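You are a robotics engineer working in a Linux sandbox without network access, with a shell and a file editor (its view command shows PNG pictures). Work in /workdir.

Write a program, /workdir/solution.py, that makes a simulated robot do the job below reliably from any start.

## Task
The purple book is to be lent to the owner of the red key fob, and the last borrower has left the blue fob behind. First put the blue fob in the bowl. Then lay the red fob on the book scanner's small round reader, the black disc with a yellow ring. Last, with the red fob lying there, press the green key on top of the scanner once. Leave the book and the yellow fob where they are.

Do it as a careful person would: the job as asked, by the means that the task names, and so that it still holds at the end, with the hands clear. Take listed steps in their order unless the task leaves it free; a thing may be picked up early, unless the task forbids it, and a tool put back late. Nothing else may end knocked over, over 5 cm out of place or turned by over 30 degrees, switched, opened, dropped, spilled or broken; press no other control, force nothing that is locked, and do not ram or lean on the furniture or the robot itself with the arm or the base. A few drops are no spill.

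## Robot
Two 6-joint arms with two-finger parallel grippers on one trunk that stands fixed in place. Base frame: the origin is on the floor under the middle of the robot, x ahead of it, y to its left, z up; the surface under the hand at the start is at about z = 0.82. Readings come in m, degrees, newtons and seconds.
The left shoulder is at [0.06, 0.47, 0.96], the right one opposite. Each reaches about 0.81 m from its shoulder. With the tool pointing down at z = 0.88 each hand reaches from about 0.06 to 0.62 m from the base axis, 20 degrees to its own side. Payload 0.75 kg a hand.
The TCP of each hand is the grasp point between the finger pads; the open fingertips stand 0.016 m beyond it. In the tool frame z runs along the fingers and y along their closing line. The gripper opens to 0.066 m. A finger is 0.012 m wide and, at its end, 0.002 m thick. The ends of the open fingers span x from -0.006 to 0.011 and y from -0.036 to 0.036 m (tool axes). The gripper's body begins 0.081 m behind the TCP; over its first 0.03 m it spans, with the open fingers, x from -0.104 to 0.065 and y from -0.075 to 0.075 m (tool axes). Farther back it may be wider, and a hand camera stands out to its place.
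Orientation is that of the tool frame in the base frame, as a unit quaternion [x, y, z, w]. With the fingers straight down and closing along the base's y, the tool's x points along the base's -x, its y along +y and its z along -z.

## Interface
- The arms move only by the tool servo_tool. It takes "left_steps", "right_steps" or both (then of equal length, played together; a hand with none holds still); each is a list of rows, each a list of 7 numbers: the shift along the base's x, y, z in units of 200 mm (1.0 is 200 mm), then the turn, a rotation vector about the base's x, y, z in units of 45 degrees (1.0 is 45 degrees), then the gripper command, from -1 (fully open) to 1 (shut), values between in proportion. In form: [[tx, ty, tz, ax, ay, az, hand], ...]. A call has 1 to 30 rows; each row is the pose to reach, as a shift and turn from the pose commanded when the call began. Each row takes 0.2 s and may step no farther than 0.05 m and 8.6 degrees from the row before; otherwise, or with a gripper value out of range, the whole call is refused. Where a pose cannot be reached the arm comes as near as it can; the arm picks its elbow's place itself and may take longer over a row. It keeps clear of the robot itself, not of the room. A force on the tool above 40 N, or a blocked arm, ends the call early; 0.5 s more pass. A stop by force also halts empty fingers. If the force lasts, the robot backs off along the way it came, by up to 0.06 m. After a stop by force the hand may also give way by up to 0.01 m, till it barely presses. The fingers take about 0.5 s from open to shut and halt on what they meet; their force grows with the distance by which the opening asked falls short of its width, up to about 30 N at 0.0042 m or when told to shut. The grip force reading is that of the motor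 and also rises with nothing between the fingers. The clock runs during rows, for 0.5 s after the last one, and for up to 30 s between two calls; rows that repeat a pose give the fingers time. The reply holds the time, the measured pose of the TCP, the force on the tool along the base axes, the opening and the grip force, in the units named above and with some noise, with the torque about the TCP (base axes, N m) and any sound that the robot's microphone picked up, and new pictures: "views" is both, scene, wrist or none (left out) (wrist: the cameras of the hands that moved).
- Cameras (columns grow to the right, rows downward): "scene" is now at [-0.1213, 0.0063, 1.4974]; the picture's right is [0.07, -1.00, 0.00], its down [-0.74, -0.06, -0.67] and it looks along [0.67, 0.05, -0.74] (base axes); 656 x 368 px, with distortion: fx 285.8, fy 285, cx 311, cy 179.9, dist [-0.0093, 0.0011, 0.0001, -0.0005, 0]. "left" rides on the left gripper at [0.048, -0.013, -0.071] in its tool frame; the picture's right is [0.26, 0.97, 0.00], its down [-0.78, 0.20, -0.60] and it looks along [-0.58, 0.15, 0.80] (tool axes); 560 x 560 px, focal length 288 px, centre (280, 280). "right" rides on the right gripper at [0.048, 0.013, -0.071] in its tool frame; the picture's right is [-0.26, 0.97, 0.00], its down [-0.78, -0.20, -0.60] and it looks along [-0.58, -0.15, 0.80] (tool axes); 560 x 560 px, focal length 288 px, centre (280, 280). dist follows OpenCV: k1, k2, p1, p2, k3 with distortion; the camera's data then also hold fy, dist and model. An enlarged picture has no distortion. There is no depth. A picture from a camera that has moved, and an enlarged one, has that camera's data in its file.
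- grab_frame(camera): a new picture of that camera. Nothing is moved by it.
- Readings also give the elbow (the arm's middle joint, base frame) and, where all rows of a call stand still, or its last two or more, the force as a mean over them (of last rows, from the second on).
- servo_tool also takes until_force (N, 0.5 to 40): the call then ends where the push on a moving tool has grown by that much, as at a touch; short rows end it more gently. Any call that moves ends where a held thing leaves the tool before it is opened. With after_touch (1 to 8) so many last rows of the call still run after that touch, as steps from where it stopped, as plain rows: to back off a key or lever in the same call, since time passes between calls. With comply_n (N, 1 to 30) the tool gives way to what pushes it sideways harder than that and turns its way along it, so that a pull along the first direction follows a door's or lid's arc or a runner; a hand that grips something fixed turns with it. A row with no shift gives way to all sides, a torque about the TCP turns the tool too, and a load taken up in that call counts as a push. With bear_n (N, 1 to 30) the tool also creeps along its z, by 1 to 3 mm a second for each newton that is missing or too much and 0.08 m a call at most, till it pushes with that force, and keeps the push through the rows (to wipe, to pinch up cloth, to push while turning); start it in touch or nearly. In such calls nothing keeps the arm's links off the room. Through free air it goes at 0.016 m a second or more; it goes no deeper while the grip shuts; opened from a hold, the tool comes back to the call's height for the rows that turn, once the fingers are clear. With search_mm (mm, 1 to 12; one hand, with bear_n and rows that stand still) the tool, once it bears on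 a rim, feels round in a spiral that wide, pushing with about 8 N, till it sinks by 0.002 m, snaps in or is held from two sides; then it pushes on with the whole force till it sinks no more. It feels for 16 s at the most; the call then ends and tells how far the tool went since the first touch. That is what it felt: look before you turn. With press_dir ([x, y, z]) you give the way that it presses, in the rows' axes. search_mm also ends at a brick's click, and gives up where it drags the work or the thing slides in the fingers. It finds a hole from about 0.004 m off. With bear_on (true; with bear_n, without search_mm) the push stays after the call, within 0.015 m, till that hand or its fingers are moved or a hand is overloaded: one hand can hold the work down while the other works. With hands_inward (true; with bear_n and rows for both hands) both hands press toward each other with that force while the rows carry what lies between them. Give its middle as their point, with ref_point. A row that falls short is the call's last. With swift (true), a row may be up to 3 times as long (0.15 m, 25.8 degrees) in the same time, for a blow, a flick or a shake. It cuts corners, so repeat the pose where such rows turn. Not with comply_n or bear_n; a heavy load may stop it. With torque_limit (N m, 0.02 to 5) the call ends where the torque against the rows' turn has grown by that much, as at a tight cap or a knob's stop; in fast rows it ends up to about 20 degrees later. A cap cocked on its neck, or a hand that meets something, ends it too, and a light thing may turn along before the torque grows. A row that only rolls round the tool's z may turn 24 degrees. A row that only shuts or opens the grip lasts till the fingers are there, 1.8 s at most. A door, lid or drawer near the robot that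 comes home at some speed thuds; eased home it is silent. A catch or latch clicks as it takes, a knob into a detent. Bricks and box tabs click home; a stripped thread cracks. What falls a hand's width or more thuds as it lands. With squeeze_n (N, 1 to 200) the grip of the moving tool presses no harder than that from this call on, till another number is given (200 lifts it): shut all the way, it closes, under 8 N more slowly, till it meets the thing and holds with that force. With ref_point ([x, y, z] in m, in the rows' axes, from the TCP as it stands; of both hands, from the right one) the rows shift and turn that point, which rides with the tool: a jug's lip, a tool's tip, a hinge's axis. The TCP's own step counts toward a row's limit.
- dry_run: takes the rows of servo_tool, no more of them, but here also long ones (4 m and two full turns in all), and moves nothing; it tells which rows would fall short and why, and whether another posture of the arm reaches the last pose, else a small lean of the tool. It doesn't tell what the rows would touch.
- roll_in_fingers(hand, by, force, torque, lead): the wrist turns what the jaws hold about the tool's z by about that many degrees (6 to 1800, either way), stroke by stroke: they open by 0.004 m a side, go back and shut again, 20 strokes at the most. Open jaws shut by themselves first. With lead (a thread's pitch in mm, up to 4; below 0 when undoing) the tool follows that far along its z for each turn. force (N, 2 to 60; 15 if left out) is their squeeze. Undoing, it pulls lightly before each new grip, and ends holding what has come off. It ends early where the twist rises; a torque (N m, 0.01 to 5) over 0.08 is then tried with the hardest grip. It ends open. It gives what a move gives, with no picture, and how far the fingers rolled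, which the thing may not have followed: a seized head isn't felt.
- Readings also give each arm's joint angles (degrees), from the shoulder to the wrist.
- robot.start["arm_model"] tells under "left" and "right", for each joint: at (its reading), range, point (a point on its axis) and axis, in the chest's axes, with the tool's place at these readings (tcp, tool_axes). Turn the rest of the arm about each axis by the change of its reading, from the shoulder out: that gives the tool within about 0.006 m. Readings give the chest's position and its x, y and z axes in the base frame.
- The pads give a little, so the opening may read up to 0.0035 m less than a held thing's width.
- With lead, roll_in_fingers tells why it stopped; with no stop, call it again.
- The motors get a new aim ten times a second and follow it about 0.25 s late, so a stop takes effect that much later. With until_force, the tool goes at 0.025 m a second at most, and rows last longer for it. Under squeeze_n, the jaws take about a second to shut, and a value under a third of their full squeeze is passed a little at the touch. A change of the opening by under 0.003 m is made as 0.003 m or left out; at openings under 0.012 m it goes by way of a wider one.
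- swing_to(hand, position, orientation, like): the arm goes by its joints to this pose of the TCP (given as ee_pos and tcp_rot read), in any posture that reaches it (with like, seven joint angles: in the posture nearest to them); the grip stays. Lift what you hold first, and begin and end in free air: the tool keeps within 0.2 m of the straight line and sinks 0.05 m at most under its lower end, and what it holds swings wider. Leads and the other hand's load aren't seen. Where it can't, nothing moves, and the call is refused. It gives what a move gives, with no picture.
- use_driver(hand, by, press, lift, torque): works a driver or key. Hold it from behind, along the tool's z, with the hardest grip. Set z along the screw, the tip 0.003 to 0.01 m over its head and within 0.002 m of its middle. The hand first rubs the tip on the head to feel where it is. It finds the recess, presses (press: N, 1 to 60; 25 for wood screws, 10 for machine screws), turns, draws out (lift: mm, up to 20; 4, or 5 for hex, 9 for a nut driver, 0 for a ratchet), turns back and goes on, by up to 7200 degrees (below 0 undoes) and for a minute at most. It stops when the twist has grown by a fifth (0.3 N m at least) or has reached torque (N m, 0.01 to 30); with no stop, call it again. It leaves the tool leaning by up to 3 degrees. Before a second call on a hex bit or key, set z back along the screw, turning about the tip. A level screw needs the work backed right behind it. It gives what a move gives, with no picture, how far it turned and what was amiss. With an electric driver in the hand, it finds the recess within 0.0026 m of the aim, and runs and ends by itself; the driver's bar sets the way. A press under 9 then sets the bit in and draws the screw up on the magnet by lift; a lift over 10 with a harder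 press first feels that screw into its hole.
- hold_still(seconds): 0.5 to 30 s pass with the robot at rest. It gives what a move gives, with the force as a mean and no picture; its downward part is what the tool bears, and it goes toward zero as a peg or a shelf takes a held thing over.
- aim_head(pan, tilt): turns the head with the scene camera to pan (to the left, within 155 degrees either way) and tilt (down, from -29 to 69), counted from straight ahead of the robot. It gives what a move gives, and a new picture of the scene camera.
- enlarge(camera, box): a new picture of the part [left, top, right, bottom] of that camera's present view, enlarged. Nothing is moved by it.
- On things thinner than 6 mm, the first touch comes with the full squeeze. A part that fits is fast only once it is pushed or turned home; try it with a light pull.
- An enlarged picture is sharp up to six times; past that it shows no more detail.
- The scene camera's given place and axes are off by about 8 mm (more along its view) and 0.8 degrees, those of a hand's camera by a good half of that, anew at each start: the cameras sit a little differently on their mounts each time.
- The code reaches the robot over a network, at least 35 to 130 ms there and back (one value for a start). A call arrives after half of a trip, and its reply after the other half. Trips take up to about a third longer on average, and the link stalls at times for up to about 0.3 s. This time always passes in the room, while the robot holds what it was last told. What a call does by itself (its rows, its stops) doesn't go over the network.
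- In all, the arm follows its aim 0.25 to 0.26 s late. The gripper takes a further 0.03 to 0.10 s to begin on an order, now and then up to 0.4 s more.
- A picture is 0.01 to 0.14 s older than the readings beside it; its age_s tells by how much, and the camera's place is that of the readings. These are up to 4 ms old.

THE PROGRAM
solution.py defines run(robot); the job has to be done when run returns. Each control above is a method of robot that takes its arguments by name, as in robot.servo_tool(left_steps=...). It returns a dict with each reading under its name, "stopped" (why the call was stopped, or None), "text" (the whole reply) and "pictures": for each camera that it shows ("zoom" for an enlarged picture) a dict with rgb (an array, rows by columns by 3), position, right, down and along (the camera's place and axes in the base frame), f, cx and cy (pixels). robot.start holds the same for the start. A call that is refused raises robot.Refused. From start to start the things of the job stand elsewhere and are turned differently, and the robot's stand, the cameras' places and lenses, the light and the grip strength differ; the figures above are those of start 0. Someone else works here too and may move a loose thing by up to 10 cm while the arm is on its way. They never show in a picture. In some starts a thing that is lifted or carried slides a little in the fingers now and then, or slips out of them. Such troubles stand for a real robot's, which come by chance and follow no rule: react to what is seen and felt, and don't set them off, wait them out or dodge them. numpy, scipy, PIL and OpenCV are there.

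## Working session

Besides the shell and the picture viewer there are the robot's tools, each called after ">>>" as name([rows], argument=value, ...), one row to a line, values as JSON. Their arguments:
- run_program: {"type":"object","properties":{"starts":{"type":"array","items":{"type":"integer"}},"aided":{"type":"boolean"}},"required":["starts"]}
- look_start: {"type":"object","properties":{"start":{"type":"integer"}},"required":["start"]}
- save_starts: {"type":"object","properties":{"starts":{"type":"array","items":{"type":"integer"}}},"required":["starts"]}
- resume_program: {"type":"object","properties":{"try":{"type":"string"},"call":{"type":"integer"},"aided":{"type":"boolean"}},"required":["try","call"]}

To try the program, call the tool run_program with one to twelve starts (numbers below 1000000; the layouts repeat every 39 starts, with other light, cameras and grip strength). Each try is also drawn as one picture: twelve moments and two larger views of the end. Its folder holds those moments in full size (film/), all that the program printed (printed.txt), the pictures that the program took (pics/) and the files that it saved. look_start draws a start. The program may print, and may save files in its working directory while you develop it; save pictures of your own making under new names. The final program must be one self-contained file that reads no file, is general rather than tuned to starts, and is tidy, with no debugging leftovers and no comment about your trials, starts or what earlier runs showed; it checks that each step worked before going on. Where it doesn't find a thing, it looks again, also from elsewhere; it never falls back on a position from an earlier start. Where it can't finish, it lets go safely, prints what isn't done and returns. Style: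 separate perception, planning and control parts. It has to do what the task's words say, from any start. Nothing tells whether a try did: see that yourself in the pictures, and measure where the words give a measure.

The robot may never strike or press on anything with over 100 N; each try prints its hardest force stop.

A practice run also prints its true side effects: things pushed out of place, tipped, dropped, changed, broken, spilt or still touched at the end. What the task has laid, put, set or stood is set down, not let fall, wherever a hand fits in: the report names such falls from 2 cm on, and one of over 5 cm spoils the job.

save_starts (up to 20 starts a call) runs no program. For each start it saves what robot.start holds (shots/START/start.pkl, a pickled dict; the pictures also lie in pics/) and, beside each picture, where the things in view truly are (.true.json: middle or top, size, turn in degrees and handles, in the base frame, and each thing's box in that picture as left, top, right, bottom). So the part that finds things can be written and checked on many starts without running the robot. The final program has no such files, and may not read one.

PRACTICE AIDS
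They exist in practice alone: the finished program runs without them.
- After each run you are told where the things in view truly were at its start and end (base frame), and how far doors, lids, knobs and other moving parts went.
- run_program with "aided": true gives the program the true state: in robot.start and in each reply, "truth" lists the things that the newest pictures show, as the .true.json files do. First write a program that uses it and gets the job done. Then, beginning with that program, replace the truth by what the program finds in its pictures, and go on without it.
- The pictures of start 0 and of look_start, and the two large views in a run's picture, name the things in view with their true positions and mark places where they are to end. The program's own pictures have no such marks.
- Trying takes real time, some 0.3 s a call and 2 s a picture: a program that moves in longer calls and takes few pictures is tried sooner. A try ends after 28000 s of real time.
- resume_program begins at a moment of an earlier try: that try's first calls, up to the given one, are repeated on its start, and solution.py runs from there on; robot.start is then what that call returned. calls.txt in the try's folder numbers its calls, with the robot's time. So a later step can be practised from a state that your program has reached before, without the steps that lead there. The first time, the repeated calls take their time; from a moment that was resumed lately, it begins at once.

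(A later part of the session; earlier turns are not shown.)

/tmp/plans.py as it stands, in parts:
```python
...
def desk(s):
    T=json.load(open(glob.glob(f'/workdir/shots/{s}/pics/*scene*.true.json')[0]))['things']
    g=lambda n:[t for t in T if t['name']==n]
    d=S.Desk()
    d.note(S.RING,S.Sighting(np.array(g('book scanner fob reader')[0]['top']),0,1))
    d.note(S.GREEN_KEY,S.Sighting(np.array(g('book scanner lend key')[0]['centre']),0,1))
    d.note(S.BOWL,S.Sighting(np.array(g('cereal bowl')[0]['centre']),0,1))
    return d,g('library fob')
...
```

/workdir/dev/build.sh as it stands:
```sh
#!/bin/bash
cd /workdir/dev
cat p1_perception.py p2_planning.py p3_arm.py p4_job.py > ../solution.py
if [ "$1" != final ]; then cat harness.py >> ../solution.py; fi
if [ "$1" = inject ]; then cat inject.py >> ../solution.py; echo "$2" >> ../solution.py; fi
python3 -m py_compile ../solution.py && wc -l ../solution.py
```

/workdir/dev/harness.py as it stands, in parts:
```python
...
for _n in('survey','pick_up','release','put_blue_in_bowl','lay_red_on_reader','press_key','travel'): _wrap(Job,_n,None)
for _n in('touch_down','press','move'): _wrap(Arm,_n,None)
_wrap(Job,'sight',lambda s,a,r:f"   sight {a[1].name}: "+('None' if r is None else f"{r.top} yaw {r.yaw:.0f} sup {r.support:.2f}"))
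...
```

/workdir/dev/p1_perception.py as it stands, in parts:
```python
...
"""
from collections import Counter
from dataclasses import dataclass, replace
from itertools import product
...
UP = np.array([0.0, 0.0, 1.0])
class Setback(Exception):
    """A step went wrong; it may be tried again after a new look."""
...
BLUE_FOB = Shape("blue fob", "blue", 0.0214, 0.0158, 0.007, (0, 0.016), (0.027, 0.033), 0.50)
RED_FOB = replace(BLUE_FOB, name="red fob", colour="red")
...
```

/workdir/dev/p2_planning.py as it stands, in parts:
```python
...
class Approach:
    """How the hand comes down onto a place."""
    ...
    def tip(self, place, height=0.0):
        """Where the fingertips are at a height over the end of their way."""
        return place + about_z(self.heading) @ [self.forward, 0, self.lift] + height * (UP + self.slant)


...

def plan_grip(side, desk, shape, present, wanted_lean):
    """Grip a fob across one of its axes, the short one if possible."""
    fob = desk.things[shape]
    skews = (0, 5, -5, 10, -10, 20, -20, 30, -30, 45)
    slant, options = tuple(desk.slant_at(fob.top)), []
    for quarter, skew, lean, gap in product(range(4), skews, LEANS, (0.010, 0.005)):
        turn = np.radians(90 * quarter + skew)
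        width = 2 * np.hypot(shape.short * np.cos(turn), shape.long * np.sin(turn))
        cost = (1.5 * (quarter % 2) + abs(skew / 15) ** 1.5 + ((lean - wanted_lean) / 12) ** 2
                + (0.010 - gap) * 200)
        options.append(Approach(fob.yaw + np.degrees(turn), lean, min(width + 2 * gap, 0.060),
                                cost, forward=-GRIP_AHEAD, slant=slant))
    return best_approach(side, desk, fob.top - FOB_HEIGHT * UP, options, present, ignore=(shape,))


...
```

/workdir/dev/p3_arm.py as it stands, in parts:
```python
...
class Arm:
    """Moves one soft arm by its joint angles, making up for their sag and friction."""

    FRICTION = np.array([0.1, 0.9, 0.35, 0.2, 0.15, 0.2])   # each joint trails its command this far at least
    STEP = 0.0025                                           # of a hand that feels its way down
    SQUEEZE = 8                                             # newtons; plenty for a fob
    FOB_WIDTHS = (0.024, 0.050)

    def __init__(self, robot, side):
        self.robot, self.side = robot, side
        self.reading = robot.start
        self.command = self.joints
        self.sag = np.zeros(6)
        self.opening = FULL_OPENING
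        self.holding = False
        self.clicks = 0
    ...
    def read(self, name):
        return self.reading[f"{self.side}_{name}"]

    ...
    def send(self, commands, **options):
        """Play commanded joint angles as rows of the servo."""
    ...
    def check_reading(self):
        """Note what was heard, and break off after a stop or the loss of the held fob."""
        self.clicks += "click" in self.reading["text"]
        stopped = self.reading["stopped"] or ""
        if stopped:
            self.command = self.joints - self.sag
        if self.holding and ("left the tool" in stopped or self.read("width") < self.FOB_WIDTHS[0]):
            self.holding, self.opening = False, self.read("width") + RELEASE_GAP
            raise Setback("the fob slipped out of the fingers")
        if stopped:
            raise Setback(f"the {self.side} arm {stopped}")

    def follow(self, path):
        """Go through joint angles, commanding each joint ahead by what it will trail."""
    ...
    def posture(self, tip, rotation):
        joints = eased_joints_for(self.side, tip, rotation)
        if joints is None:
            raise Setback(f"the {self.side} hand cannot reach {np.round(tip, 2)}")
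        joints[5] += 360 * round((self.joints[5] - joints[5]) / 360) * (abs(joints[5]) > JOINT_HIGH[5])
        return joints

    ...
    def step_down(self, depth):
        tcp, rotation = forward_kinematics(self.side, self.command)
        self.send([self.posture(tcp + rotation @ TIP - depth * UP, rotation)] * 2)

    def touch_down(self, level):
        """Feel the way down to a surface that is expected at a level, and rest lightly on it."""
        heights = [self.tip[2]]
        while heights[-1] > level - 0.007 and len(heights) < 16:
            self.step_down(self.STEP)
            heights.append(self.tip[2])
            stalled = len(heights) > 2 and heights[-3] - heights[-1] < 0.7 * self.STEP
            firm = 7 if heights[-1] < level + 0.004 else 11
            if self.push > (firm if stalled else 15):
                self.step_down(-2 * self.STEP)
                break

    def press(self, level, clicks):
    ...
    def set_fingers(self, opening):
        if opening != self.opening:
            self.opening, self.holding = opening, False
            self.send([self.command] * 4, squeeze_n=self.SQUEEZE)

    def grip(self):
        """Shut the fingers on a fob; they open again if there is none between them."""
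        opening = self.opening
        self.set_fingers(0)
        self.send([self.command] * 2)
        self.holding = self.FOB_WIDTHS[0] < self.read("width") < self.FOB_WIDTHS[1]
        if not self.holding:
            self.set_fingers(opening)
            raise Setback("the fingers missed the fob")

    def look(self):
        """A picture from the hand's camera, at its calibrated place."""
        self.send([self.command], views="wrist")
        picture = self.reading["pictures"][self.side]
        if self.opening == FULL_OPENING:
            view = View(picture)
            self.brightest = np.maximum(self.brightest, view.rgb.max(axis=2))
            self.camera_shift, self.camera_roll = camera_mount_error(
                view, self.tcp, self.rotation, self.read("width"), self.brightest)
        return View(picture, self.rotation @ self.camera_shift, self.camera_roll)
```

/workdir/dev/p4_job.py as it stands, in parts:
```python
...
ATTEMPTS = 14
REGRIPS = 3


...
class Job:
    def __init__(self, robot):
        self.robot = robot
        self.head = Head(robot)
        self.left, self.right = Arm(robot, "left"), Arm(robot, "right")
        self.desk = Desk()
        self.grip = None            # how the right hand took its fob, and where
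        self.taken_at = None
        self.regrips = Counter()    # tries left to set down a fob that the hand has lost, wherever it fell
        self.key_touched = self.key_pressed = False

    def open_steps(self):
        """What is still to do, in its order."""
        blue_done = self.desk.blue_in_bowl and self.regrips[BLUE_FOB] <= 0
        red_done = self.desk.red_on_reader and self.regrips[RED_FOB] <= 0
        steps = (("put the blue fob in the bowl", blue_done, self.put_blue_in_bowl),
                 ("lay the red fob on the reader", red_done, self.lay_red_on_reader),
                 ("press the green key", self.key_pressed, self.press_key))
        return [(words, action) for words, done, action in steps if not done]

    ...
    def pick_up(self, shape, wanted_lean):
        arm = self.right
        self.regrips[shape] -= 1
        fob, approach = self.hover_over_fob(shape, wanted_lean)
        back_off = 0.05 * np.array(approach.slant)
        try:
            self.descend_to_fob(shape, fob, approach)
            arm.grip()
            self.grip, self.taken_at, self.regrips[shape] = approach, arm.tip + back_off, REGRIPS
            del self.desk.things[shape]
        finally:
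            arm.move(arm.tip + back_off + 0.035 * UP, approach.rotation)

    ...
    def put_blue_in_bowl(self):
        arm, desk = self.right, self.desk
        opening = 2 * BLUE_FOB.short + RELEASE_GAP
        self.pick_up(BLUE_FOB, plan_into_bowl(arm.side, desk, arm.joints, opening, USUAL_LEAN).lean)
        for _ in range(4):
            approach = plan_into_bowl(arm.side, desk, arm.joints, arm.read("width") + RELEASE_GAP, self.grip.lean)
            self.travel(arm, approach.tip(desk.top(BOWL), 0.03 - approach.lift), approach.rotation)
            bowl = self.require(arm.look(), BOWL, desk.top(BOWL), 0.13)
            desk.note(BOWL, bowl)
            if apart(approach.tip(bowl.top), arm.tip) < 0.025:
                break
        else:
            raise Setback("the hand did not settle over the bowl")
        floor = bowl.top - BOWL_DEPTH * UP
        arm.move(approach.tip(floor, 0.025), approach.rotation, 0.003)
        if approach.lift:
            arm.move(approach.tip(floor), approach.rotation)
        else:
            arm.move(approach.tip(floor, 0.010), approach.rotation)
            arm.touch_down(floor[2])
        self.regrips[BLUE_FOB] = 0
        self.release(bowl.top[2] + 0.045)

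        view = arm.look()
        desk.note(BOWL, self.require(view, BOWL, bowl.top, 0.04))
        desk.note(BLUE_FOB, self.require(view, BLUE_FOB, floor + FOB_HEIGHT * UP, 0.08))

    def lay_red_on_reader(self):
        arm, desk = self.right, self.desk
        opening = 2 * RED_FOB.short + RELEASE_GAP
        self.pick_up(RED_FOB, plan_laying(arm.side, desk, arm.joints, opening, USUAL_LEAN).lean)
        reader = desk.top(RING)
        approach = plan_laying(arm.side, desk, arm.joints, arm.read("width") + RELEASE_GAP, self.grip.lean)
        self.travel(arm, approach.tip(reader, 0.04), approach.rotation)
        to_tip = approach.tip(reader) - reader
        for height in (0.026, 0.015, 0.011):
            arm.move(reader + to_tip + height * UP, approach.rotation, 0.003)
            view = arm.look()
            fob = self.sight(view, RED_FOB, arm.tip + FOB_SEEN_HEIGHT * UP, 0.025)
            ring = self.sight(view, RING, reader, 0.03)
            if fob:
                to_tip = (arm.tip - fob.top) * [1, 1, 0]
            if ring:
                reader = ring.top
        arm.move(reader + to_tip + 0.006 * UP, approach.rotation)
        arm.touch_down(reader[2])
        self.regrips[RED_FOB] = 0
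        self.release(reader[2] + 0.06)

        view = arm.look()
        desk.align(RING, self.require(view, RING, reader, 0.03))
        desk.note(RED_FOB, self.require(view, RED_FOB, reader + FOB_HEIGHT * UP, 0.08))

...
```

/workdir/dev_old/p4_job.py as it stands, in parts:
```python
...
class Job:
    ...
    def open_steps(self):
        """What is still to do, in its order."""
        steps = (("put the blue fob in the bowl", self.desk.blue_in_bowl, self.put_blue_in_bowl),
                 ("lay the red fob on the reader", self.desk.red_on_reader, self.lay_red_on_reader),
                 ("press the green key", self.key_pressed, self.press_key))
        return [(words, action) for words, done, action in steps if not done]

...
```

```bash
cd /workdir; grep -n -A14 ">> touch_down" runs/014_start14/trace.txt | cut -c1-190 | sed -n 30,110p; cat runs/014_start0/printed.txt; grep -n "sight blue\|TEST\|>> move\|plan" runs/014_start0/trace.txt | cut -c1-200 | head -50
```

```text
93->> move [ 0.4872 -0.148   0.8551] 0.003
94-   55 r 105.2 tip [ 0.4875 -0.1475  0.8571] q [  41   30   86  -14   48 -141] dq [ 0.  -0.3 -0.9 -0.2  2.8  0.1] F [2.4, 1.5, 5.3] w 0.0447 6.8
--
127:>> touch_down 0.8196413337781877
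128-   70 r 126.5 tip [ 0.342  -0.0649  0.8218] q [ 63  37  80 -22  67 -73] dq [-0.2 -0.3 -0.7  1.5  2.2 -1.5] F [1.5, 2.4, 7.0] w 0.0519 0.0
129-   71 r 127.5 tip [ 0.342  -0.0648  0.8217] q [ 63  37  80 -22  67 -73] dq [-0.2 -0.6 -0.7  1.4  2.3 -1.6] F [-0.6, 0.7, 9.9] w 0.052 0.3
130-   72 r 128.4 tip [ 0.3423 -0.0645  0.8217] q [ 63  37  80 -22  67 -73] dq [-0.2 -0.9 -0.7  1.4  2.4 -1.8] F [1.7, 7.5, 14.3] w 0.0527 2.3
131-   73 r 129.5 tip [ 0.3421 -0.0647  0.8218] q [ 64  37  80 -22  67 -73] dq [-0.1 -0.4 -0.6  1.2  1.9 -1.4] F [-0.2, 2.1, 7.5] w 0.0524 0.6
132-   74 r 135.7 tip [ 0.3394 -0.0691  0.8213] q [ 64  37  80 -22  68 -73] dq [-0.1 -0.5 -0.2  1.3  2.7 -1.4] F [-4.3, -2.9, 12.6] w 0.0389 6.0
133-   75 r 136.7 tip [ 0.3394 -0.0692  0.8213] q [ 64  37  80 -22  67 -73] dq [-0.1 -0.6 -0.1  1.3  2.7 -1.4] F [-4.1, -2.2, 12.4] w 0.0386 6.5
134->> move [ 0.3394 -0.0692  0.8563]
135-   76 r 137.9 tip [ 0.3385 -0.0697  0.8501] q [ 64  34  79 -21  71 -75] dq [-0.1  2.   0.2  1.1  1.5 -0.8] F [1.1, 2.3, -8.9] w 0.0267 0.0
136-   plan Approach(heading=10, lean=20, opening=0.0367, cost=np.float64(0.19052562648298074), forward=-0.0025, lift=0.0, slant=(0.0, 0.0, 0.0))
137->> travel right [ 0.4386 -0.0137  0.875 ]
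138-   77 r 140.9 tip [ 0.4387 -0.014   0.8806] q [  56   42   59  -16   65 -129] dq [ 0.1 -0.  -0.3  0.3  2.7 -0.1] F [-13.6, -18.7, 0.0] w 0.0 0.0
139->> survey
140-   78 r 142.9 tip [ 0.4434 -0.0163  0.9941] q [  55   43   36  -16   87 -134] dq [ 0.1  1.3 -2.3 -0.2  3.2 -0.2] F [-17.3, -25.8, -9.6] w 0.01 0.2
141-   79 r 145.7 tip [ 0.4431 -0.016   0.9931] q [  56   43   36  -16   87 -134] dq [ 0.2  1.2 -2.1 -0.2  3.  -0.1] F [-1.1, 0.4, 0.4] w 0.0656 0.1
--
168:>> touch_down 0.8200686937016466
169-   92 r 167.1 tip [ 0.3388 -0.0716  0.8213] q [ 63  37  81 -22  67 -74] dq [-0.1 -0.4 -0.7  1.3  2.4 -1.4] F [-1.4, -0.3, 9.4] w 0.051 0.7
170-   93 r 168.2 tip [ 0.3389 -0.0713  0.8213] q [ 63  37  81 -22  67 -73] dq [-0.1 -0.7 -0.7  1.3  2.5 -1.4] F [-0.9, 3.1, 11.9] w 0.0513 1.2
171-   94 r 169.2 tip [ 0.3387 -0.0715  0.8213] q [ 64  37  81 -22  67 -73] dq [-0.  -0.2 -0.6  1.2  2.  -1.1] F [-1.9, -2.5, 5.3] w 0.051 1.1
172-   95 r 174.8 tip [ 0.3376 -0.0726  0.8212] q [ 64  36  82 -22  67 -73] dq [ 0.  -0.3 -0.2  1.1  2.  -1.2] F [1.0, 8.0, 8.5] w 0.0332 6.8
173-   96 r 176.3 tip [ 0.3375 -0.0727  0.8212] q [ 64  36  82 -22  67 -73] dq [-0.  -0.3 -0.2  1.3  2.  -1.2] F [-4.3, -3.9, 7.8] w 0.0332 7.0
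174->> move [ 0.3375 -0.0727  0.8562]
175-   97 r 177.5 tip [ 0.3376 -0.0721  0.8523] q [ 63  33  80 -21  70 -75] dq [-0.1  2.2 -0.1  1.1  1.9 -0.8] F [-1.0, 0.2, -9.4] w 0.033 5.9
176-   plan Approach(heading=0, lean=20, opening=0.043000000000000003, cost=np.float64(0.15473262415869204), forward=-0.0025, lift=0.0, slant=(0.0, 0.0, 0.0))
177->> travel right [ 0.4265 -0.0135  0.875 ]
178-   98 r 180.2 tip [ 0.4273 -0.0134  0.8807] q [  57   43   58  -19   69 -117] dq [ 0.2 -0.  -0.2  0.2  2.5 -0.1] F [-13.6, -19.2, -0.7] w 0.033 6.7
179->> move [ 0.4265 -0.0135  0.861 ] 0.003
180-   99 r 181.2 tip [ 0.4263 -0.0127  0.8608] q [  57   44   59  -18   67 -117] dq [ 0.3  0.1 -1.2  0.4  2.7 -0.4] F [1.9, 2.7, 5.9] w 0.033 6.6
181- look 100 right tip [ 0.4263 -0.0128  0.8605] mount [0.9 1.9 5.2] 0.4
182-   sight red fob: [ 0.4301 -0.0137  0.8685] yaw 176 sup 0.93
--
196:>> touch_down 0.8350974741778564
197-   106 r 187.9 tip [ 0.4376 -0.0118  0.8397] q [  56   47   57  -18   65 -117] dq [-0.1  0.  -1.   0.6  2.6 -0.6] F [2.1, 1.2, 6.2] w 0.033 6.9
198-   107 r 189.1 tip [ 0.4375 -0.012   0.8375] q [  56   47   58  -18   65 -117] dq [-0.1 -0.1 -0.9  0.6  2.6 -0.7] F [2.0, 2.0, 5.9] w 0.033 6.8
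199-   108 r 190.1 tip [ 0.4376 -0.0116  0.8356] q [  56   48   58  -19   64 -117] dq [-0.1 -0.1 -1.   0.5  2.6 -0.6] F [0.9, 2.3, 6.7] w 0.033 7.0
200-   109 r 191.1 tip [ 0.4377 -0.0115  0.8355] q [  56   48   58  -19   65 -117] dq [-0.  -0.1 -1.3  0.5  3.1 -0.7] F [1.5, 3.0, 10.3] w 0.033 7.1
201-   110 r 192.1 tip [ 0.4377 -0.0114  0.8354] q [  56   48   58  -19   65 -117] dq [-0.  -0.3 -1.4  0.4  3.3 -0.6] F [1.8, 2.3, 11.9] w 0.0332 6.8
202-   111 r 193.1 tip [ 0.4377 -0.0115  0.8354] q [  56   48   58  -19   64 -117] dq [-0.   0.  -1.   0.3  2.7 -0.5] F [-4.2, -5.6, 7.3] w 0.033 6.5
203->> release 0.8950974741778563
204-   112 r 195.6 tip [ 0.4374 -0.0104  0.8357] q [  56   48   58  -19   64 -117] dq [ 0.1  0.1 -1.2  0.3  2.6 -0.3] F [-4.7, -5.7, -1.2] w 0.0428 0.2
205-   113 r 197.2 tip [ 0.4382 -0.011   0.8859] q [  56   46   51  -18   74 -120] dq [ 0.1  3.3 -1.5  0.2  3.1 -0.2] F [-0.7, -0.1, -8.4] w 0.0428 0.0
206-   114 r 198.8 tip [ 0.4385 -0.0097  0.8897] q [  56   46   51  -18   73 -120] dq [ 0.1  3.  -1.6  0.3  2.9 -0.5] F [11.5, 19.5, -1.7] w 0.066 0.1
207- look 115 right tip [ 0.4386 -0.0097  0.8899] mount [1.2 2.  4.8] 0.4
208-   sight reader: [ 0.4409 -0.0125  0.8358] yaw 62 sup 1.00
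209-   sight red fob: [ 0.4406 -0.0126  0.8427] yaw 181 sup 0.88
210->> press_key
TEST DROP ('blue', 1) [ 0.4404 -0.1545  0.9206]
   !! 26 servo_tool None ['heard: thud']
Setback: the fob slipped out of the fingers
Setback: the blue fob has been moved
   !! 122 servo_tool None ['heard: click']
10:   plan Approach(heading=-10, lean=20, opening=0.041600000000000005, cost=np.float64(0.7042626829822933), forward=-0.0025, lift=0.0, slant=(0.0, 0.0, 0.0))
12:   plan Approach(heading=np.float64(358.1634931218837), lean=20, opening=np.float64(0.05160000000000001), cost=np.float64(0.018906471705531183), forward=-0.0025, lift=0.0, slant=(np.float64(-0.0), 
18:   sight blue fob: [ 0.4313 -0.1082  0.8446] yaw 180 sup 1.00
19:   plan Approach(heading=np.float64(360.376098006784), lean=20, opening=np.float64(0.05160000000000001), cost=np.float64(0.00387246470010524), forward=-0.0025, lift=0.0, slant=(np.float64(-0.0), np
20:>> move [ 0.4288 -0.1082  0.8941] 0.003
23:   sight blue fob: [ 0.4322 -0.1102  0.8432] yaw 179 sup 1.00
24:>> move [ 0.4297 -0.1102  0.8627] 0.003
27:   sight blue fob: [ 0.4345 -0.1127  0.8417] yaw 177 sup 0.99
28:>> move [ 0.432  -0.1127  0.8502] 0.003
31:   sight blue fob: [ 0.4356 -0.1134  0.8406] yaw 177 sup 0.92
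32:>> move [ 0.4331 -0.1134  0.8391]
41:>> move [ 0.4322 -0.1134  0.8695]
43:   plan Approach(heading=-10, lean=20, opening=0.0429, cost=np.float64(0.7282014075383508), forward=-0.0025, lift=0.0, slant=(0.0, 0.0, 0.0))
46:TEST DROP ('blue', 1) [ 0.4404 -0.1545  0.9206]
57:   plan Approach(heading=-10, lean=20, opening=0.041600000000000005, cost=np.float64(0.703062630538949), forward=-0.0025, lift=0.0, slant=(0.0, 0.0, 0.0))
59:   plan Approach(heading=np.float64(-55.74173513587448), lean=30, opening=0.06, cost=np.float64(4.708977689636973), forward=-0.0025, lift=0.0, slant=(np.float64(-0.17245477217181843), np.float64(0.
65:   sight blue fob: [ 0.4348 -0.1698  0.8129] yaw 45 sup 0.86
66:   plan Approach(heading=np.float64(305.35342906087135), lean=30, opening=0.06, cost=np.float64(3.5971649090778812), forward=-0.0025, lift=0.0, slant=(np.float64(-0.19248023321057997), np.float64(0
67:>> move [ 0.4227 -0.1356  0.8624] 0.003
70:   sight blue fob: None
71:>> move [ 0.4134 -0.1067  0.8934]
80:   plan Approach(heading=-10, lean=20, opening=0.041600000000000005, cost=np.float64(0.7012222586722081), forward=-0.0025, lift=0.0, slant=(0.0, 0.0, 0.0))
82:   plan Approach(heading=np.float64(329.46791903100376), lean=20, opening=0.06, cost=np.float64(1.6302390850825241), forward=-0.0025, lift=0.0, slant=(np.float64(-0.0), np.float64(0.0), np.float64(
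87:   sight blue fob: [ 0.3477 -0.2083  0.8253] yaw 52 sup 1.00
88:   plan Approach(heading=np.float64(321.5032273029508), lean=20, opening=0.06, cost=np.float64(1.5324518621614123), forward=-0.0025, lift=0.0, slant=(np.float64(-0.0), np.float64(0.0), np.float64(-
89:>> move [ 0.3457 -0.2068  0.8748] 0.003
92:   sight blue fob: [ 0.3482 -0.2109  0.8252] yaw 51 sup 1.00
93:>> move [ 0.3463 -0.2094  0.8447] 0.003
96:   sight blue fob: [ 0.3502 -0.2133  0.8243] yaw 51 sup 0.97
97:>> move [ 0.3482 -0.2117  0.8328] 0.003
100:   sight blue fob: [ 0.3512 -0.2142  0.8241] yaw 51 sup 0.93
101:>> move [ 0.3493 -0.2126  0.8226]
111:>> move [ 0.3512 -0.2131  0.8526]
113:   plan Approach(heading=-60, lean=20, opening=0.0548, cost=np.float64(2.2559782006613665), forward=-0.0025, lift=0.005, slant=(0.0, 0.0, 0.0))
118:>> move [ 0.4553 -0.2362  0.8526] 0.003
121:>> move [ 0.4553 -0.2362  0.8276]
129:   sight blue fob: [ 0.4521 -0.2266  0.8262] yaw -147 sup 1.00
131:   plan Approach(heading=-30, lean=20, opening=0.041600000000000005, cost=np.float64(0.06183199229280983), forward=-0.0025, lift=0.0, slant=(0.0, 0.0, 0.0))
133:   plan Approach(heading=np.float64(233.38244003594497), lean=20, opening=np.float64(0.05160000000000001), cost=np.float64(0.24764721904722792), forward=-0.0025, lift=0.0, slant=(np.float64(-0.0),
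138:   plan Approach(heading=np.float64(226.37606156681545), lean=20, opening=np.float64(0.05160000000000001), cost=np.float64(0.022980100324792096), forward=-0.0025, lift=0.0, slant=(np.float64(-0.0)
139:>> move [ 0.2953 -0.1594  0.8812] 0.003
143:>> move [ 0.2964 -0.1612  0.8504] 0.003
147:>> move [ 0.2981 -0.1624  0.839 ] 0.003
151:>> move [ 0.2989 -0.163   0.8287]
161:>> move [ 0.2959 -0.1587  0.8578]
163:   plan Approach(heading=-30, lean=20, opening=0.0429, cost=np.float64(0.3329921527085143), forward=-0.0025, lift=0.0, slant=(0.0, 0.0, 0.0))
166:>> move [ 0.4416 -0.1099  0.861 ] 0.003
171:>> move [ 0.4314 -0.1082  0.8503] 0.003
176:>> move [ 0.4305 -0.1098  0.8434] 0.003
181:>> move [ 0.4312 -0.1104  0.8379]
```

```bash
cd /workdir/dev && python3 - <<'EOF'
import re
def sub(fn, old, new):
    s=open(fn).read(); assert s.count(old)==1,(fn,old,s.count(old)); open(fn,'w').write(s.replace(old,new))
sub('p1_perception.py','from collections import Counter\n','')
sub('p2_planning.py','''def plan_grip(side, desk, shape, present, wanted_lean):''','''def width_across(shape, turn):
    """Width of a fob between the fingers of a hand whose heading is turned from its long axis."""
    return 2 * np.hypot(shape.short * np.cos(np.radians(turn)), shape.long * np.sin(np.radians(turn)))


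def plan_grip(side, desk, shape, present, wanted_lean):''')
sub('p2_planning.py','''        turn = np.radians(90 * quarter + skew)
        width = 2 * np.hypot(shape.short * np.cos(turn), shape.long * np.sin(turn))
''','''        turn = 90 * quarter + skew
''')
sub('p2_planning.py','''Approach(fob.yaw + np.degrees(turn), lean, min(width + 2 * gap, 0.060),''','''Approach(fob.yaw + turn, lean, min(width_across(shape, turn) + 2 * gap, 0.060),''')
sub('p3_arm.py','''    FOB_WIDTHS = (0.024, 0.050)
''','''    EMPTY = 0.024                                           # fingers nearer than this hold no fob
''')
sub('p3_arm.py','''self.read("width") < self.FOB_WIDTHS[0]):''','''self.read("width") < self.EMPTY):''')
sub('p3_arm.py','''                self.step_down(-2 * self.STEP)
                break
''','''                break
        self.send([self.joints - self.sag] * 2)

    def ease_off(self):
        """Lift the fingertips by a hair, asking again till the joints' friction gives."""
        start = self.tip
        goal = self.posture(start + 0.003 * UP, self.rotation)
        for _ in range(10):
            self.follow([goal])
            if self.tip[2] > start[2] + 0.0015:
                break
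''')
s=open('p3_arm.py').read()
a=s.index('    def grip(self):'); b=s.index('    def look(self):')
s=s[:a]+'''    def grip(self, width):
        """Shut the fingers on a fob of a width. If they catch on the ground, try a little higher."""
        opening = self.opening
        for _ in range(3):
            self.set_fingers(0)
            self.send([self.command] * 2)
            reached = self.read("width")
            if self.EMPTY < reached < width + 0.004:
                self.holding = True
                return
            self.set_fingers(opening)
            if reached <= self.EMPTY:
                break
            self.ease_off()
        raise Setback("the fingers did not get hold of the fob")

'''+s[b:]
open('p3_arm.py','w').write(s)
sub('p4_job.py','REGRIPS = 3\n','')
sub('p4_job.py','''        self.regrips = Counter()    # tries left to set down a fob that the hand has lost, wherever it fell
''','')
sub('p4_job.py','''        blue_done = self.desk.blue_in_bowl and self.regrips[BLUE_FOB] <= 0
        red_done = self.desk.red_on_reader and self.regrips[RED_FOB] <= 0
        steps = (("put the blue fob in the bowl", blue_done, self.put_blue_in_bowl),
                 ("lay the red fob on the reader", red_done, self.lay_red_on_reader),
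''','''        steps = (("put the blue fob in the bowl", self.desk.blue_in_bowl, self.put_blue_in_bowl),
                 ("lay the red fob on the reader", self.desk.red_on_reader, self.lay_red_on_reader),
''')
sub('p4_job.py','''        self.regrips[shape] -= 1
''','')
sub('p4_job.py','''            arm.grip()
            self.grip, self.taken_at, self.regrips[shape] = approach, arm.tip + back_off, REGRIPS
''','''            arm.grip(width_across(shape, approach.heading - fob.yaw))
            self.grip, self.taken_at = approach, arm.tip + back_off
''')
sub('p4_job.py','''        self.regrips[BLUE_FOB] = 0
''','')
sub('p4_job.py','''        self.regrips[RED_FOB] = 0
''','')
EOF
grep -n "regrip\|FOB_WIDTHS" p*.py; sed -i "s/for _n in('touch_down','press','move')/for _n in('touch_down','press','move','ease_off','grip')/" harness.py; ./build.sh inject 'SEED=1;CHOICES=[1,1,1,11,11,0];SHARE=(0.25,1.0)'; grep -n "TEST DROP" ../runs/014_*/printed.txt; tail -3 ../runs/014_start24/solution.py
```

```text
1229 ../solution.py
../runs/014_start0/printed.txt:1:TEST DROP ('blue', 1) [ 0.4404 -0.1545  0.9206]
../runs/014_start1/printed.txt:1:TEST DROP ('blue', 0) [ 0.4323 -0.0044  0.8429]
../runs/014_start10/printed.txt:1:TEST DROP ('blue', 1) [ 0.4992 -0.1844  0.9219]
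../runs/014_start13/printed.txt:1:TEST DROP ('red', 1) [ 0.3521 -0.0209  0.8691]
../runs/014_start14/printed.txt:1:TEST DROP ('blue', 1) [ 0.4399 -0.0373  0.9213]
../runs/014_start2/printed.txt:1:TEST DROP ('blue', 1) [0.4483 0.0277 0.9228]
../runs/014_start24/printed.txt:1:TEST DROP ('blue', 1) [0.4345 0.038  0.92  ]
../runs/014_start25/printed.txt:1:TEST DROP ('blue', 1) [ 0.4341 -0.0777  0.9246]
../runs/014_start3/printed.txt:1:TEST DROP ('blue', 1) [ 0.5095 -0.0511  0.9204]
../runs/014_start4/printed.txt:1:TEST DROP ('blue', 1) [ 0.5823 -0.1939  0.9278]
../runs/014_start6/printed.txt:1:TEST DROP ('blue', 1) [ 0.4394 -0.1162  0.9226]
../runs/014_start7/printed.txt:1:TEST DROP ('red', 1) [ 0.4286 -0.0169  0.8802]
    _ST['fob']=shape.colour;_ST['n']=0;return _pu(self,shape,l)
Job.pick_up=_pu2
SEED=1;CHOICES=[1,1,1,11,11,0];SHARE=(0.25,1.0)
```

>>> run_program(starts=[24,2,14,8,12,19], aided=true)

```text
start 24: the program ran to its end; ended at 226 s after 146 calls; force stops 0; side effects: none; picture: runs/015_start24/film.png
truly, at the start (base frame, m): library fob middle [0.44, 0.04, 0.839], turned -90.0 degrees; cereal bowl middle [0.525, -0.091, 0.854], turned 100.0 degrees; library fob middle [0.309, -0.034, 0.824], turned 120.0 degrees; book scanner fob reader top [0.44, 0.04, 0.835], turned -90.0 degrees; book scanner lend key middle [0.533, 0.21, 0.936], slid to -0.0 (shut 0.0, open 0.004); book scanner return key middle [0.533, 0.15, 0.936], slid to -0.0 (shut 0.0, open 0.004); library fob middle [0.33, -0.24, 0.824], turned -50.0 degrees; book middle [0.498, 0.335, 0.851], turned 90.0 degrees
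truly, at the end (base frame, m): library fob middle [0.523, -0.089, 0.832], turned -76.0 degrees; cereal bowl middle [0.52, -0.089, 0.854], turned 97.0 degrees; library fob middle [0.438, 0.04, 0.839], turned 134.0 degrees; book scanner fob reader top [0.44, 0.04, 0.835], turned -90.0 degrees; book scanner lend key middle [0.533, 0.21, 0.936], slid to -0.0 (shut 0.0, open 0.004); book middle [0.498, 0.335, 0.851], turned 90.0 degrees; library fob middle [0.33, -0.24, 0.824], turned -50.0 degrees; book scanner return key middle [0.533, 0.15, 0.936], slid to -0.0 (shut 0.0, open 0.004)
truly, parts that move: book scanner lend key slides from 0 (shut) to 4 (open) mm: -0 at the start, -0 to 3.7 on the way, -0 at the end; book scanner return key slides from 0 (shut) to 4 (open) mm: -0 at the start, -0 to -0 on the way, -0 at the end
   !! 27 servo_tool stopped in row 3 (right hand): the held thing left the tool; the commanded pose is now the measured one ['stopped in row 3 (right hand): the held thing left the tool; the commanded pose is now the measured one']
Setback: the fob slipped out of the fingers
TEST DROP ('blue', 1) [0.4485 0.0425 0.919 ]
   !! 52 servo_tool None ['heard: thud']
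Setback: the fob slipped out of the fingers
   !! 140 servo_tool None ['heard: click']

start 2: the program ran to its end; ended at 207 s after 128 calls; force stops 0; side effects: none; picture: runs/015_start2/film.png
truly, at the start (base frame, m): library fob middle [0.44, 0.04, 0.839], turned -90.0 degrees; cereal bowl middle [0.525, -0.085, 0.854], turned 162.0 degrees; library fob middle [0.327, -0.013, 0.824], turned 17.0 degrees; book scanner fob reader top [0.44, 0.04, 0.835], turned -90.0 degrees; book scanner lend key middle [0.533, 0.21, 0.936], slid to -0.0 (shut 0.0, open 0.004); book scanner return key middle [0.533, 0.15, 0.936], slid to -0.0 (shut 0.0, open 0.004); book middle [0.498, 0.335, 0.851], turned 90.0 degrees; library fob middle [0.33, -0.24, 0.824], turned -50.0 degrees
truly, at the end (base frame, m): library fob middle [0.532, -0.092, 0.832], turned -109.0 degrees; cereal bowl middle [0.522, -0.089, 0.854], turned 164.0 degrees; library fob middle [0.441, 0.037, 0.839], turned -20.0 degrees; book scanner fob reader top [0.44, 0.04, 0.835], turned -90.0 degrees; book scanner lend key middle [0.533, 0.21, 0.936], slid to -0.0 (shut 0.0, open 0.004); library fob middle [0.33, -0.24, 0.824], turned -50.0 degrees; book middle [0.498, 0.335, 0.851], turned 90.0 degrees; book scanner return key middle [0.533, 0.15, 0.936], slid to -0.0 (shut 0.0, open 0.004)
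truly, parts that move: book scanner lend key slides from 0 (shut) to 4 (open) mm: -0 at the start, -0 to 4 on the way, -0 at the end; book scanner return key slides from 0 (shut) to 4 (open) mm: -0 at the start, -0 to -0 on the way, -0 at the end
TEST DROP ('blue', 1) [0.4477 0.0286 0.922 ]
Setback: the fob slipped out of the fingers
   !! 122 servo_tool None ['heard: click']

start 14: the program ran to its end; ended at 221 s after 132 calls; force stops 0; side effects: none; picture: runs/015_start14/film.png
truly, at the start (base frame, m): library fob middle [0.431, -0.012, 0.839], turned 176.0 degrees; cereal bowl middle [0.49, -0.145, 0.854], turned 94.0 degrees; library fob middle [0.342, -0.069, 0.824], turned -128.0 degrees; book scanner fob reader top [0.44, -0.01, 0.835], turned -90.0 degrees; book scanner lend key middle [0.533, 0.16, 0.936], slid to -0.0 (shut 0.0, open 0.004); book scanner return key middle [0.533, 0.1, 0.936], slid to -0.0 (shut 0.0, open 0.004); library fob middle [0.33, -0.29, 0.824], turned -50.0 degrees; book middle [0.498, 0.285, 0.851], turned 90.0 degrees
truly, at the end (base frame, m): library fob middle [0.491, -0.147, 0.832], turned 171.0 degrees; cereal bowl middle [0.489, -0.145, 0.854], turned 94.0 degrees; library fob middle [0.438, -0.013, 0.839], turned -85.0 degrees; book scanner fob reader top [0.44, -0.01, 0.835], turned -90.0 degrees; book scanner lend key middle [0.533, 0.16, 0.936], slid to -0.0 (shut 0.0, open 0.004); library fob middle [0.33, -0.29, 0.824], turned -50.0 degrees; book middle [0.498, 0.285, 0.851], turned 90.0 degrees; book scanner return key middle [0.533, 0.1, 0.936], slid to -0.0 (shut 0.0, open 0.004)
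truly, parts that move: book scanner lend key slides from 0 (shut) to 4 (open) mm: -0 at the start, -0 to 4 on the way, -0 at the end; book scanner return key slides from 0 (shut) to 4 (open) mm: -0 at the start, -0 to -0 on the way, -0 at the end
TEST DROP ('blue', 1) [ 0.4394 -0.0348  0.9213]
Setback: the fob slipped out of the fingers
   !! 126 servo_tool None ['heard: click']

start 8: the program ran to its end; ended at 210 s after 134 calls; force stops 1, the hardest at 40 N; side effects: none; picture: runs/015_start8/film.png
truly, at the start (base frame, m): library fob middle [0.54, -0.01, 0.839], turned -90.0 degrees; cereal bowl middle [0.558, -0.132, 0.854], turned -74.0 degrees; library fob middle [0.411, -0.031, 0.824], turned 164.0 degrees; book scanner fob reader top [0.54, -0.01, 0.835], turned -90.0 degrees; book scanner lend key middle [0.633, 0.16, 0.936], slid to -0.0 (shut 0.0, open 0.004); library fob middle [0.43, -0.29, 0.824], turned -50.0 degrees; book scanner return key middle [0.633, 0.1, 0.936], slid to -0.0 (shut 0.0, open 0.004)
truly, at the end (base frame, m): library fob middle [0.568, -0.15, 0.832], turned -105.0 degrees; cereal bowl middle [0.558, -0.149, 0.854], turned -71.0 degrees; library fob middle [0.541, -0.008, 0.839], turned 116.0 degrees; book scanner fob reader top [0.54, -0.01, 0.835], turned -90.0 degrees; book scanner lend key middle [0.633, 0.16, 0.936], slid to -0.0 (shut 0.0, open 0.004); library fob middle [0.43, -0.29, 0.824], turned -50.0 degrees; book middle [0.598, 0.285, 0.851], turned 90.0 degrees
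truly, parts that move: book scanner lend key slides from 0 (shut) to 4 (open) mm: -0 at the start, -0 to 3.4 on the way, -0 at the end; book scanner return key slides from 0 (shut) to 4 (open) mm: -0 at the start, -0 to -0 on the way, -0 at the end
st at 40 N']
   !! 96 servo_tool None ['stops so far: 1, the hardest at 40 N']
   !! 97 servo_tool None ['stops so far: 1, the hardest at 40 N']
   !! 98 servo_tool None ['stops so far: 1, the hardest at 40 N']
   !! 99 servo_tool None ['stops so far: 1, the hardest at 40 N']
   !! 100 servo_tool None ['stops so far: 1, the hardest at 40 N']
   !! 101 servo_tool None ['stops so far: 1, the hardest at 40 N']
   !! 102 servo_tool None ['stops so far: 1, the hardest at 40 N']
   !! 103 servo_tool None ['stops so far: 1, the hardest at 40 N']
   !! 104 servo_tool None ['stops so far: 1, the hardest at 40 N']
   !! 105 servo_tool None ['stops so far: 1, the hardest at 40 N']
   !! 106 servo_tool None ['stops so far: 1, the hardest at 40 N']
   !! 107 servo_tool None ['stops so far: 1, the hardest at 40 N']
   !! 108 servo_tool None ['stops so far: 1, the hardest at 40 N']
   !! 109 servo_tool None ['stops so far: 1, the hardest at 40 N']
   !! 110 servo_tool None ['stops so far: 1, the hardest at 40 N']
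   !! 111 servo_tool None ['stops so far: 1, the hardest at 40 N']
   !! 112 servo_tool None ['stops so far: 1, the hardest at 40 N']
   !! 113 servo_tool None ['stops so far: 1, the hardest at 40 N']
   !! 114 servo_tool None ['stops so far: 1, the hardest at 40 N']
   !! 115 servo_tool None ['stops so far: 1, the hardest at 40 N']
   !! 116 servo_tool None ['stops so far: 1, the hardest at 40 N']
   !! 117 servo_tool None ['stops so far: 1, the hardest at 40 N']
   !! 118 servo_tool None ['stops so far: 1, the hardest at 40 N']
   !! 119 servo_tool None ['stops so far: 1, the hardest at 40 N']
   !! 120 servo_tool None ['stops so far: 1, the hardest at 40 N']
   !! 121 servo_tool None ['stops so far: 1, the hardest at 40 N']
   !! 122 servo_tool None ['stops so far: 1, the hardest at 40 N']
   !! 123 aim_head None ['stops so far: 1, the hardest at 40 N']
   !! 125 servo_tool None ['stops so far: 1, the hardest at 40 N']
   !! 126 servo_tool None ['stops so far: 1, the hardest at 40 N']
   !! 127 servo_tool None ['stops so far: 1, the hardest at 40 N']
   !! 128 servo_tool None ['heard: click', 'stops so far: 1, the hardest at 40 N']
   !! 129 servo_tool None ['stops so far: 1, the hardest at 40 N']
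   !! 130 servo_tool None ['stops so far: 1, the hardest at 40 N']
   !! 131 servo_tool None ['stops so far: 1, the hardest at 40 N']
   !! 132 servo_tool None ['stops so far: 1, the hardest at 40 N']
   !! 133 aim_head None ['stops so far: 1, the hardest at 40 N']

start 12: the program ran to its end; ended at 188 s after 122 calls; force stops 0; side effects: none; picture: runs/015_start12/film.png
truly, at the start (base frame, m): library fob middle [0.435, -0.019, 0.839], turned 77.0 degrees; cereal bowl middle [0.503, -0.137, 0.854], turned -88.0 degrees; library fob middle [0.342, -0.057, 0.824], turned -26.0 degrees; book scanner fob reader top [0.44, -0.01, 0.835], turned -90.0 degrees; book scanner lend key middle [0.533, 0.16, 0.936], slid to -0.0 (shut 0.0, open 0.004); book scanner return key middle [0.533, 0.1, 0.936], slid to -0.0 (shut 0.0, open 0.004); book middle [0.498, 0.285, 0.851], turned 90.0 degrees; library fob middle [0.33, -0.29, 0.824], turned -50.0 degrees
truly, at the end (base frame, m): library fob middle [0.5, -0.133, 0.832], turned 66.0 degrees; cereal bowl middle [0.501, -0.135, 0.854], turned -91.0 degrees; library fob middle [0.439, -0.01, 0.839], turned 99.0 degrees; book scanner fob reader top [0.44, -0.01, 0.835], turned -90.0 degrees; book scanner lend key middle [0.533, 0.16, 0.936], slid to -0.0 (shut 0.0, open 0.004); library fob middle [0.33, -0.29, 0.824], turned -50.0 degrees; book middle [0.498, 0.285, 0.851], turned 90.0 degrees; book scanner return key middle [0.533, 0.1, 0.936], slid to -0.0 (shut 0.0, open 0.004); book middle [0.4, 0.75, 0.835], turned -89.0 degrees
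truly, parts that move: book scanner lend key slides from 0 (shut) to 4 (open) mm: -0 at the start, -0 to 3.5 on the way, -0 at the end; book scanner return key slides from 0 (shut) to 4 (open) mm: -0 at the start, -0 to -0 on the way, -0 at the end
TEST DROP ('red', 1) [ 0.4204 -0.0192  0.8723]
Setback: the fob slipped out of the fingers
   !! 116 servo_tool None ['heard: click']

start 19: the program ran to its end; ended at 202 s after 122 calls; force stops 0; side effects: none; picture: runs/015_start19/film.png
truly, at the start (base frame, m): library fob middle [0.437, -0.071, 0.839], turned 178.0 degrees; cereal bowl middle [0.532, -0.222, 0.854], turned 173.0 degrees; library fob middle [0.344, -0.123, 0.824], turned -16.0 degrees; book scanner fob reader top [0.44, -0.06, 0.835], turned -90.0 degrees; book scanner lend key middle [0.533, 0.11, 0.936], slid to -0.0 (shut 0.0, open 0.004); book scanner return key middle [0.533, 0.05, 0.936], slid to -0.0 (shut 0.0, open 0.004); library fob middle [0.33, -0.34, 0.824], turned -50.0 degrees; book middle [0.4, 0.7, 0.835], turned -89.0 degrees; book middle [0.498, 0.235, 0.851], turned 90.0 degrees
truly, at the end (base frame, m): library fob middle [0.535, -0.227, 0.832], turned 160.0 degrees; cereal bowl middle [0.532, -0.225, 0.854], turned 176.0 degrees; library fob middle [0.439, -0.058, 0.839], turned 72.0 degrees; book scanner fob reader top [0.44, -0.06, 0.835], turned -90.0 degrees; book scanner lend key middle [0.533, 0.11, 0.936], slid to -0.0 (shut 0.0, open 0.004); library fob middle [0.33, -0.34, 0.824], turned -50.0 degrees; book middle [0.498, 0.235, 0.851], turned 90.0 degrees; book middle [0.4, 0.7, 0.835], turned -89.0 degrees
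truly, parts that move: book scanner lend key slides from 0 (shut) to 4 (open) mm: -0 at the start, -0 to 4 on the way, -0 at the end; book scanner return key slides from 0 (shut) to 4 (open) mm: -0 at the start, -0 to -0 on the way, -0 at the end
TEST DROP ('red', 1) [ 0.3754 -0.1029  0.863 ]
Setback: the fob slipped out of the fingers
   !! 116 servo_tool None ['heard: click']
```

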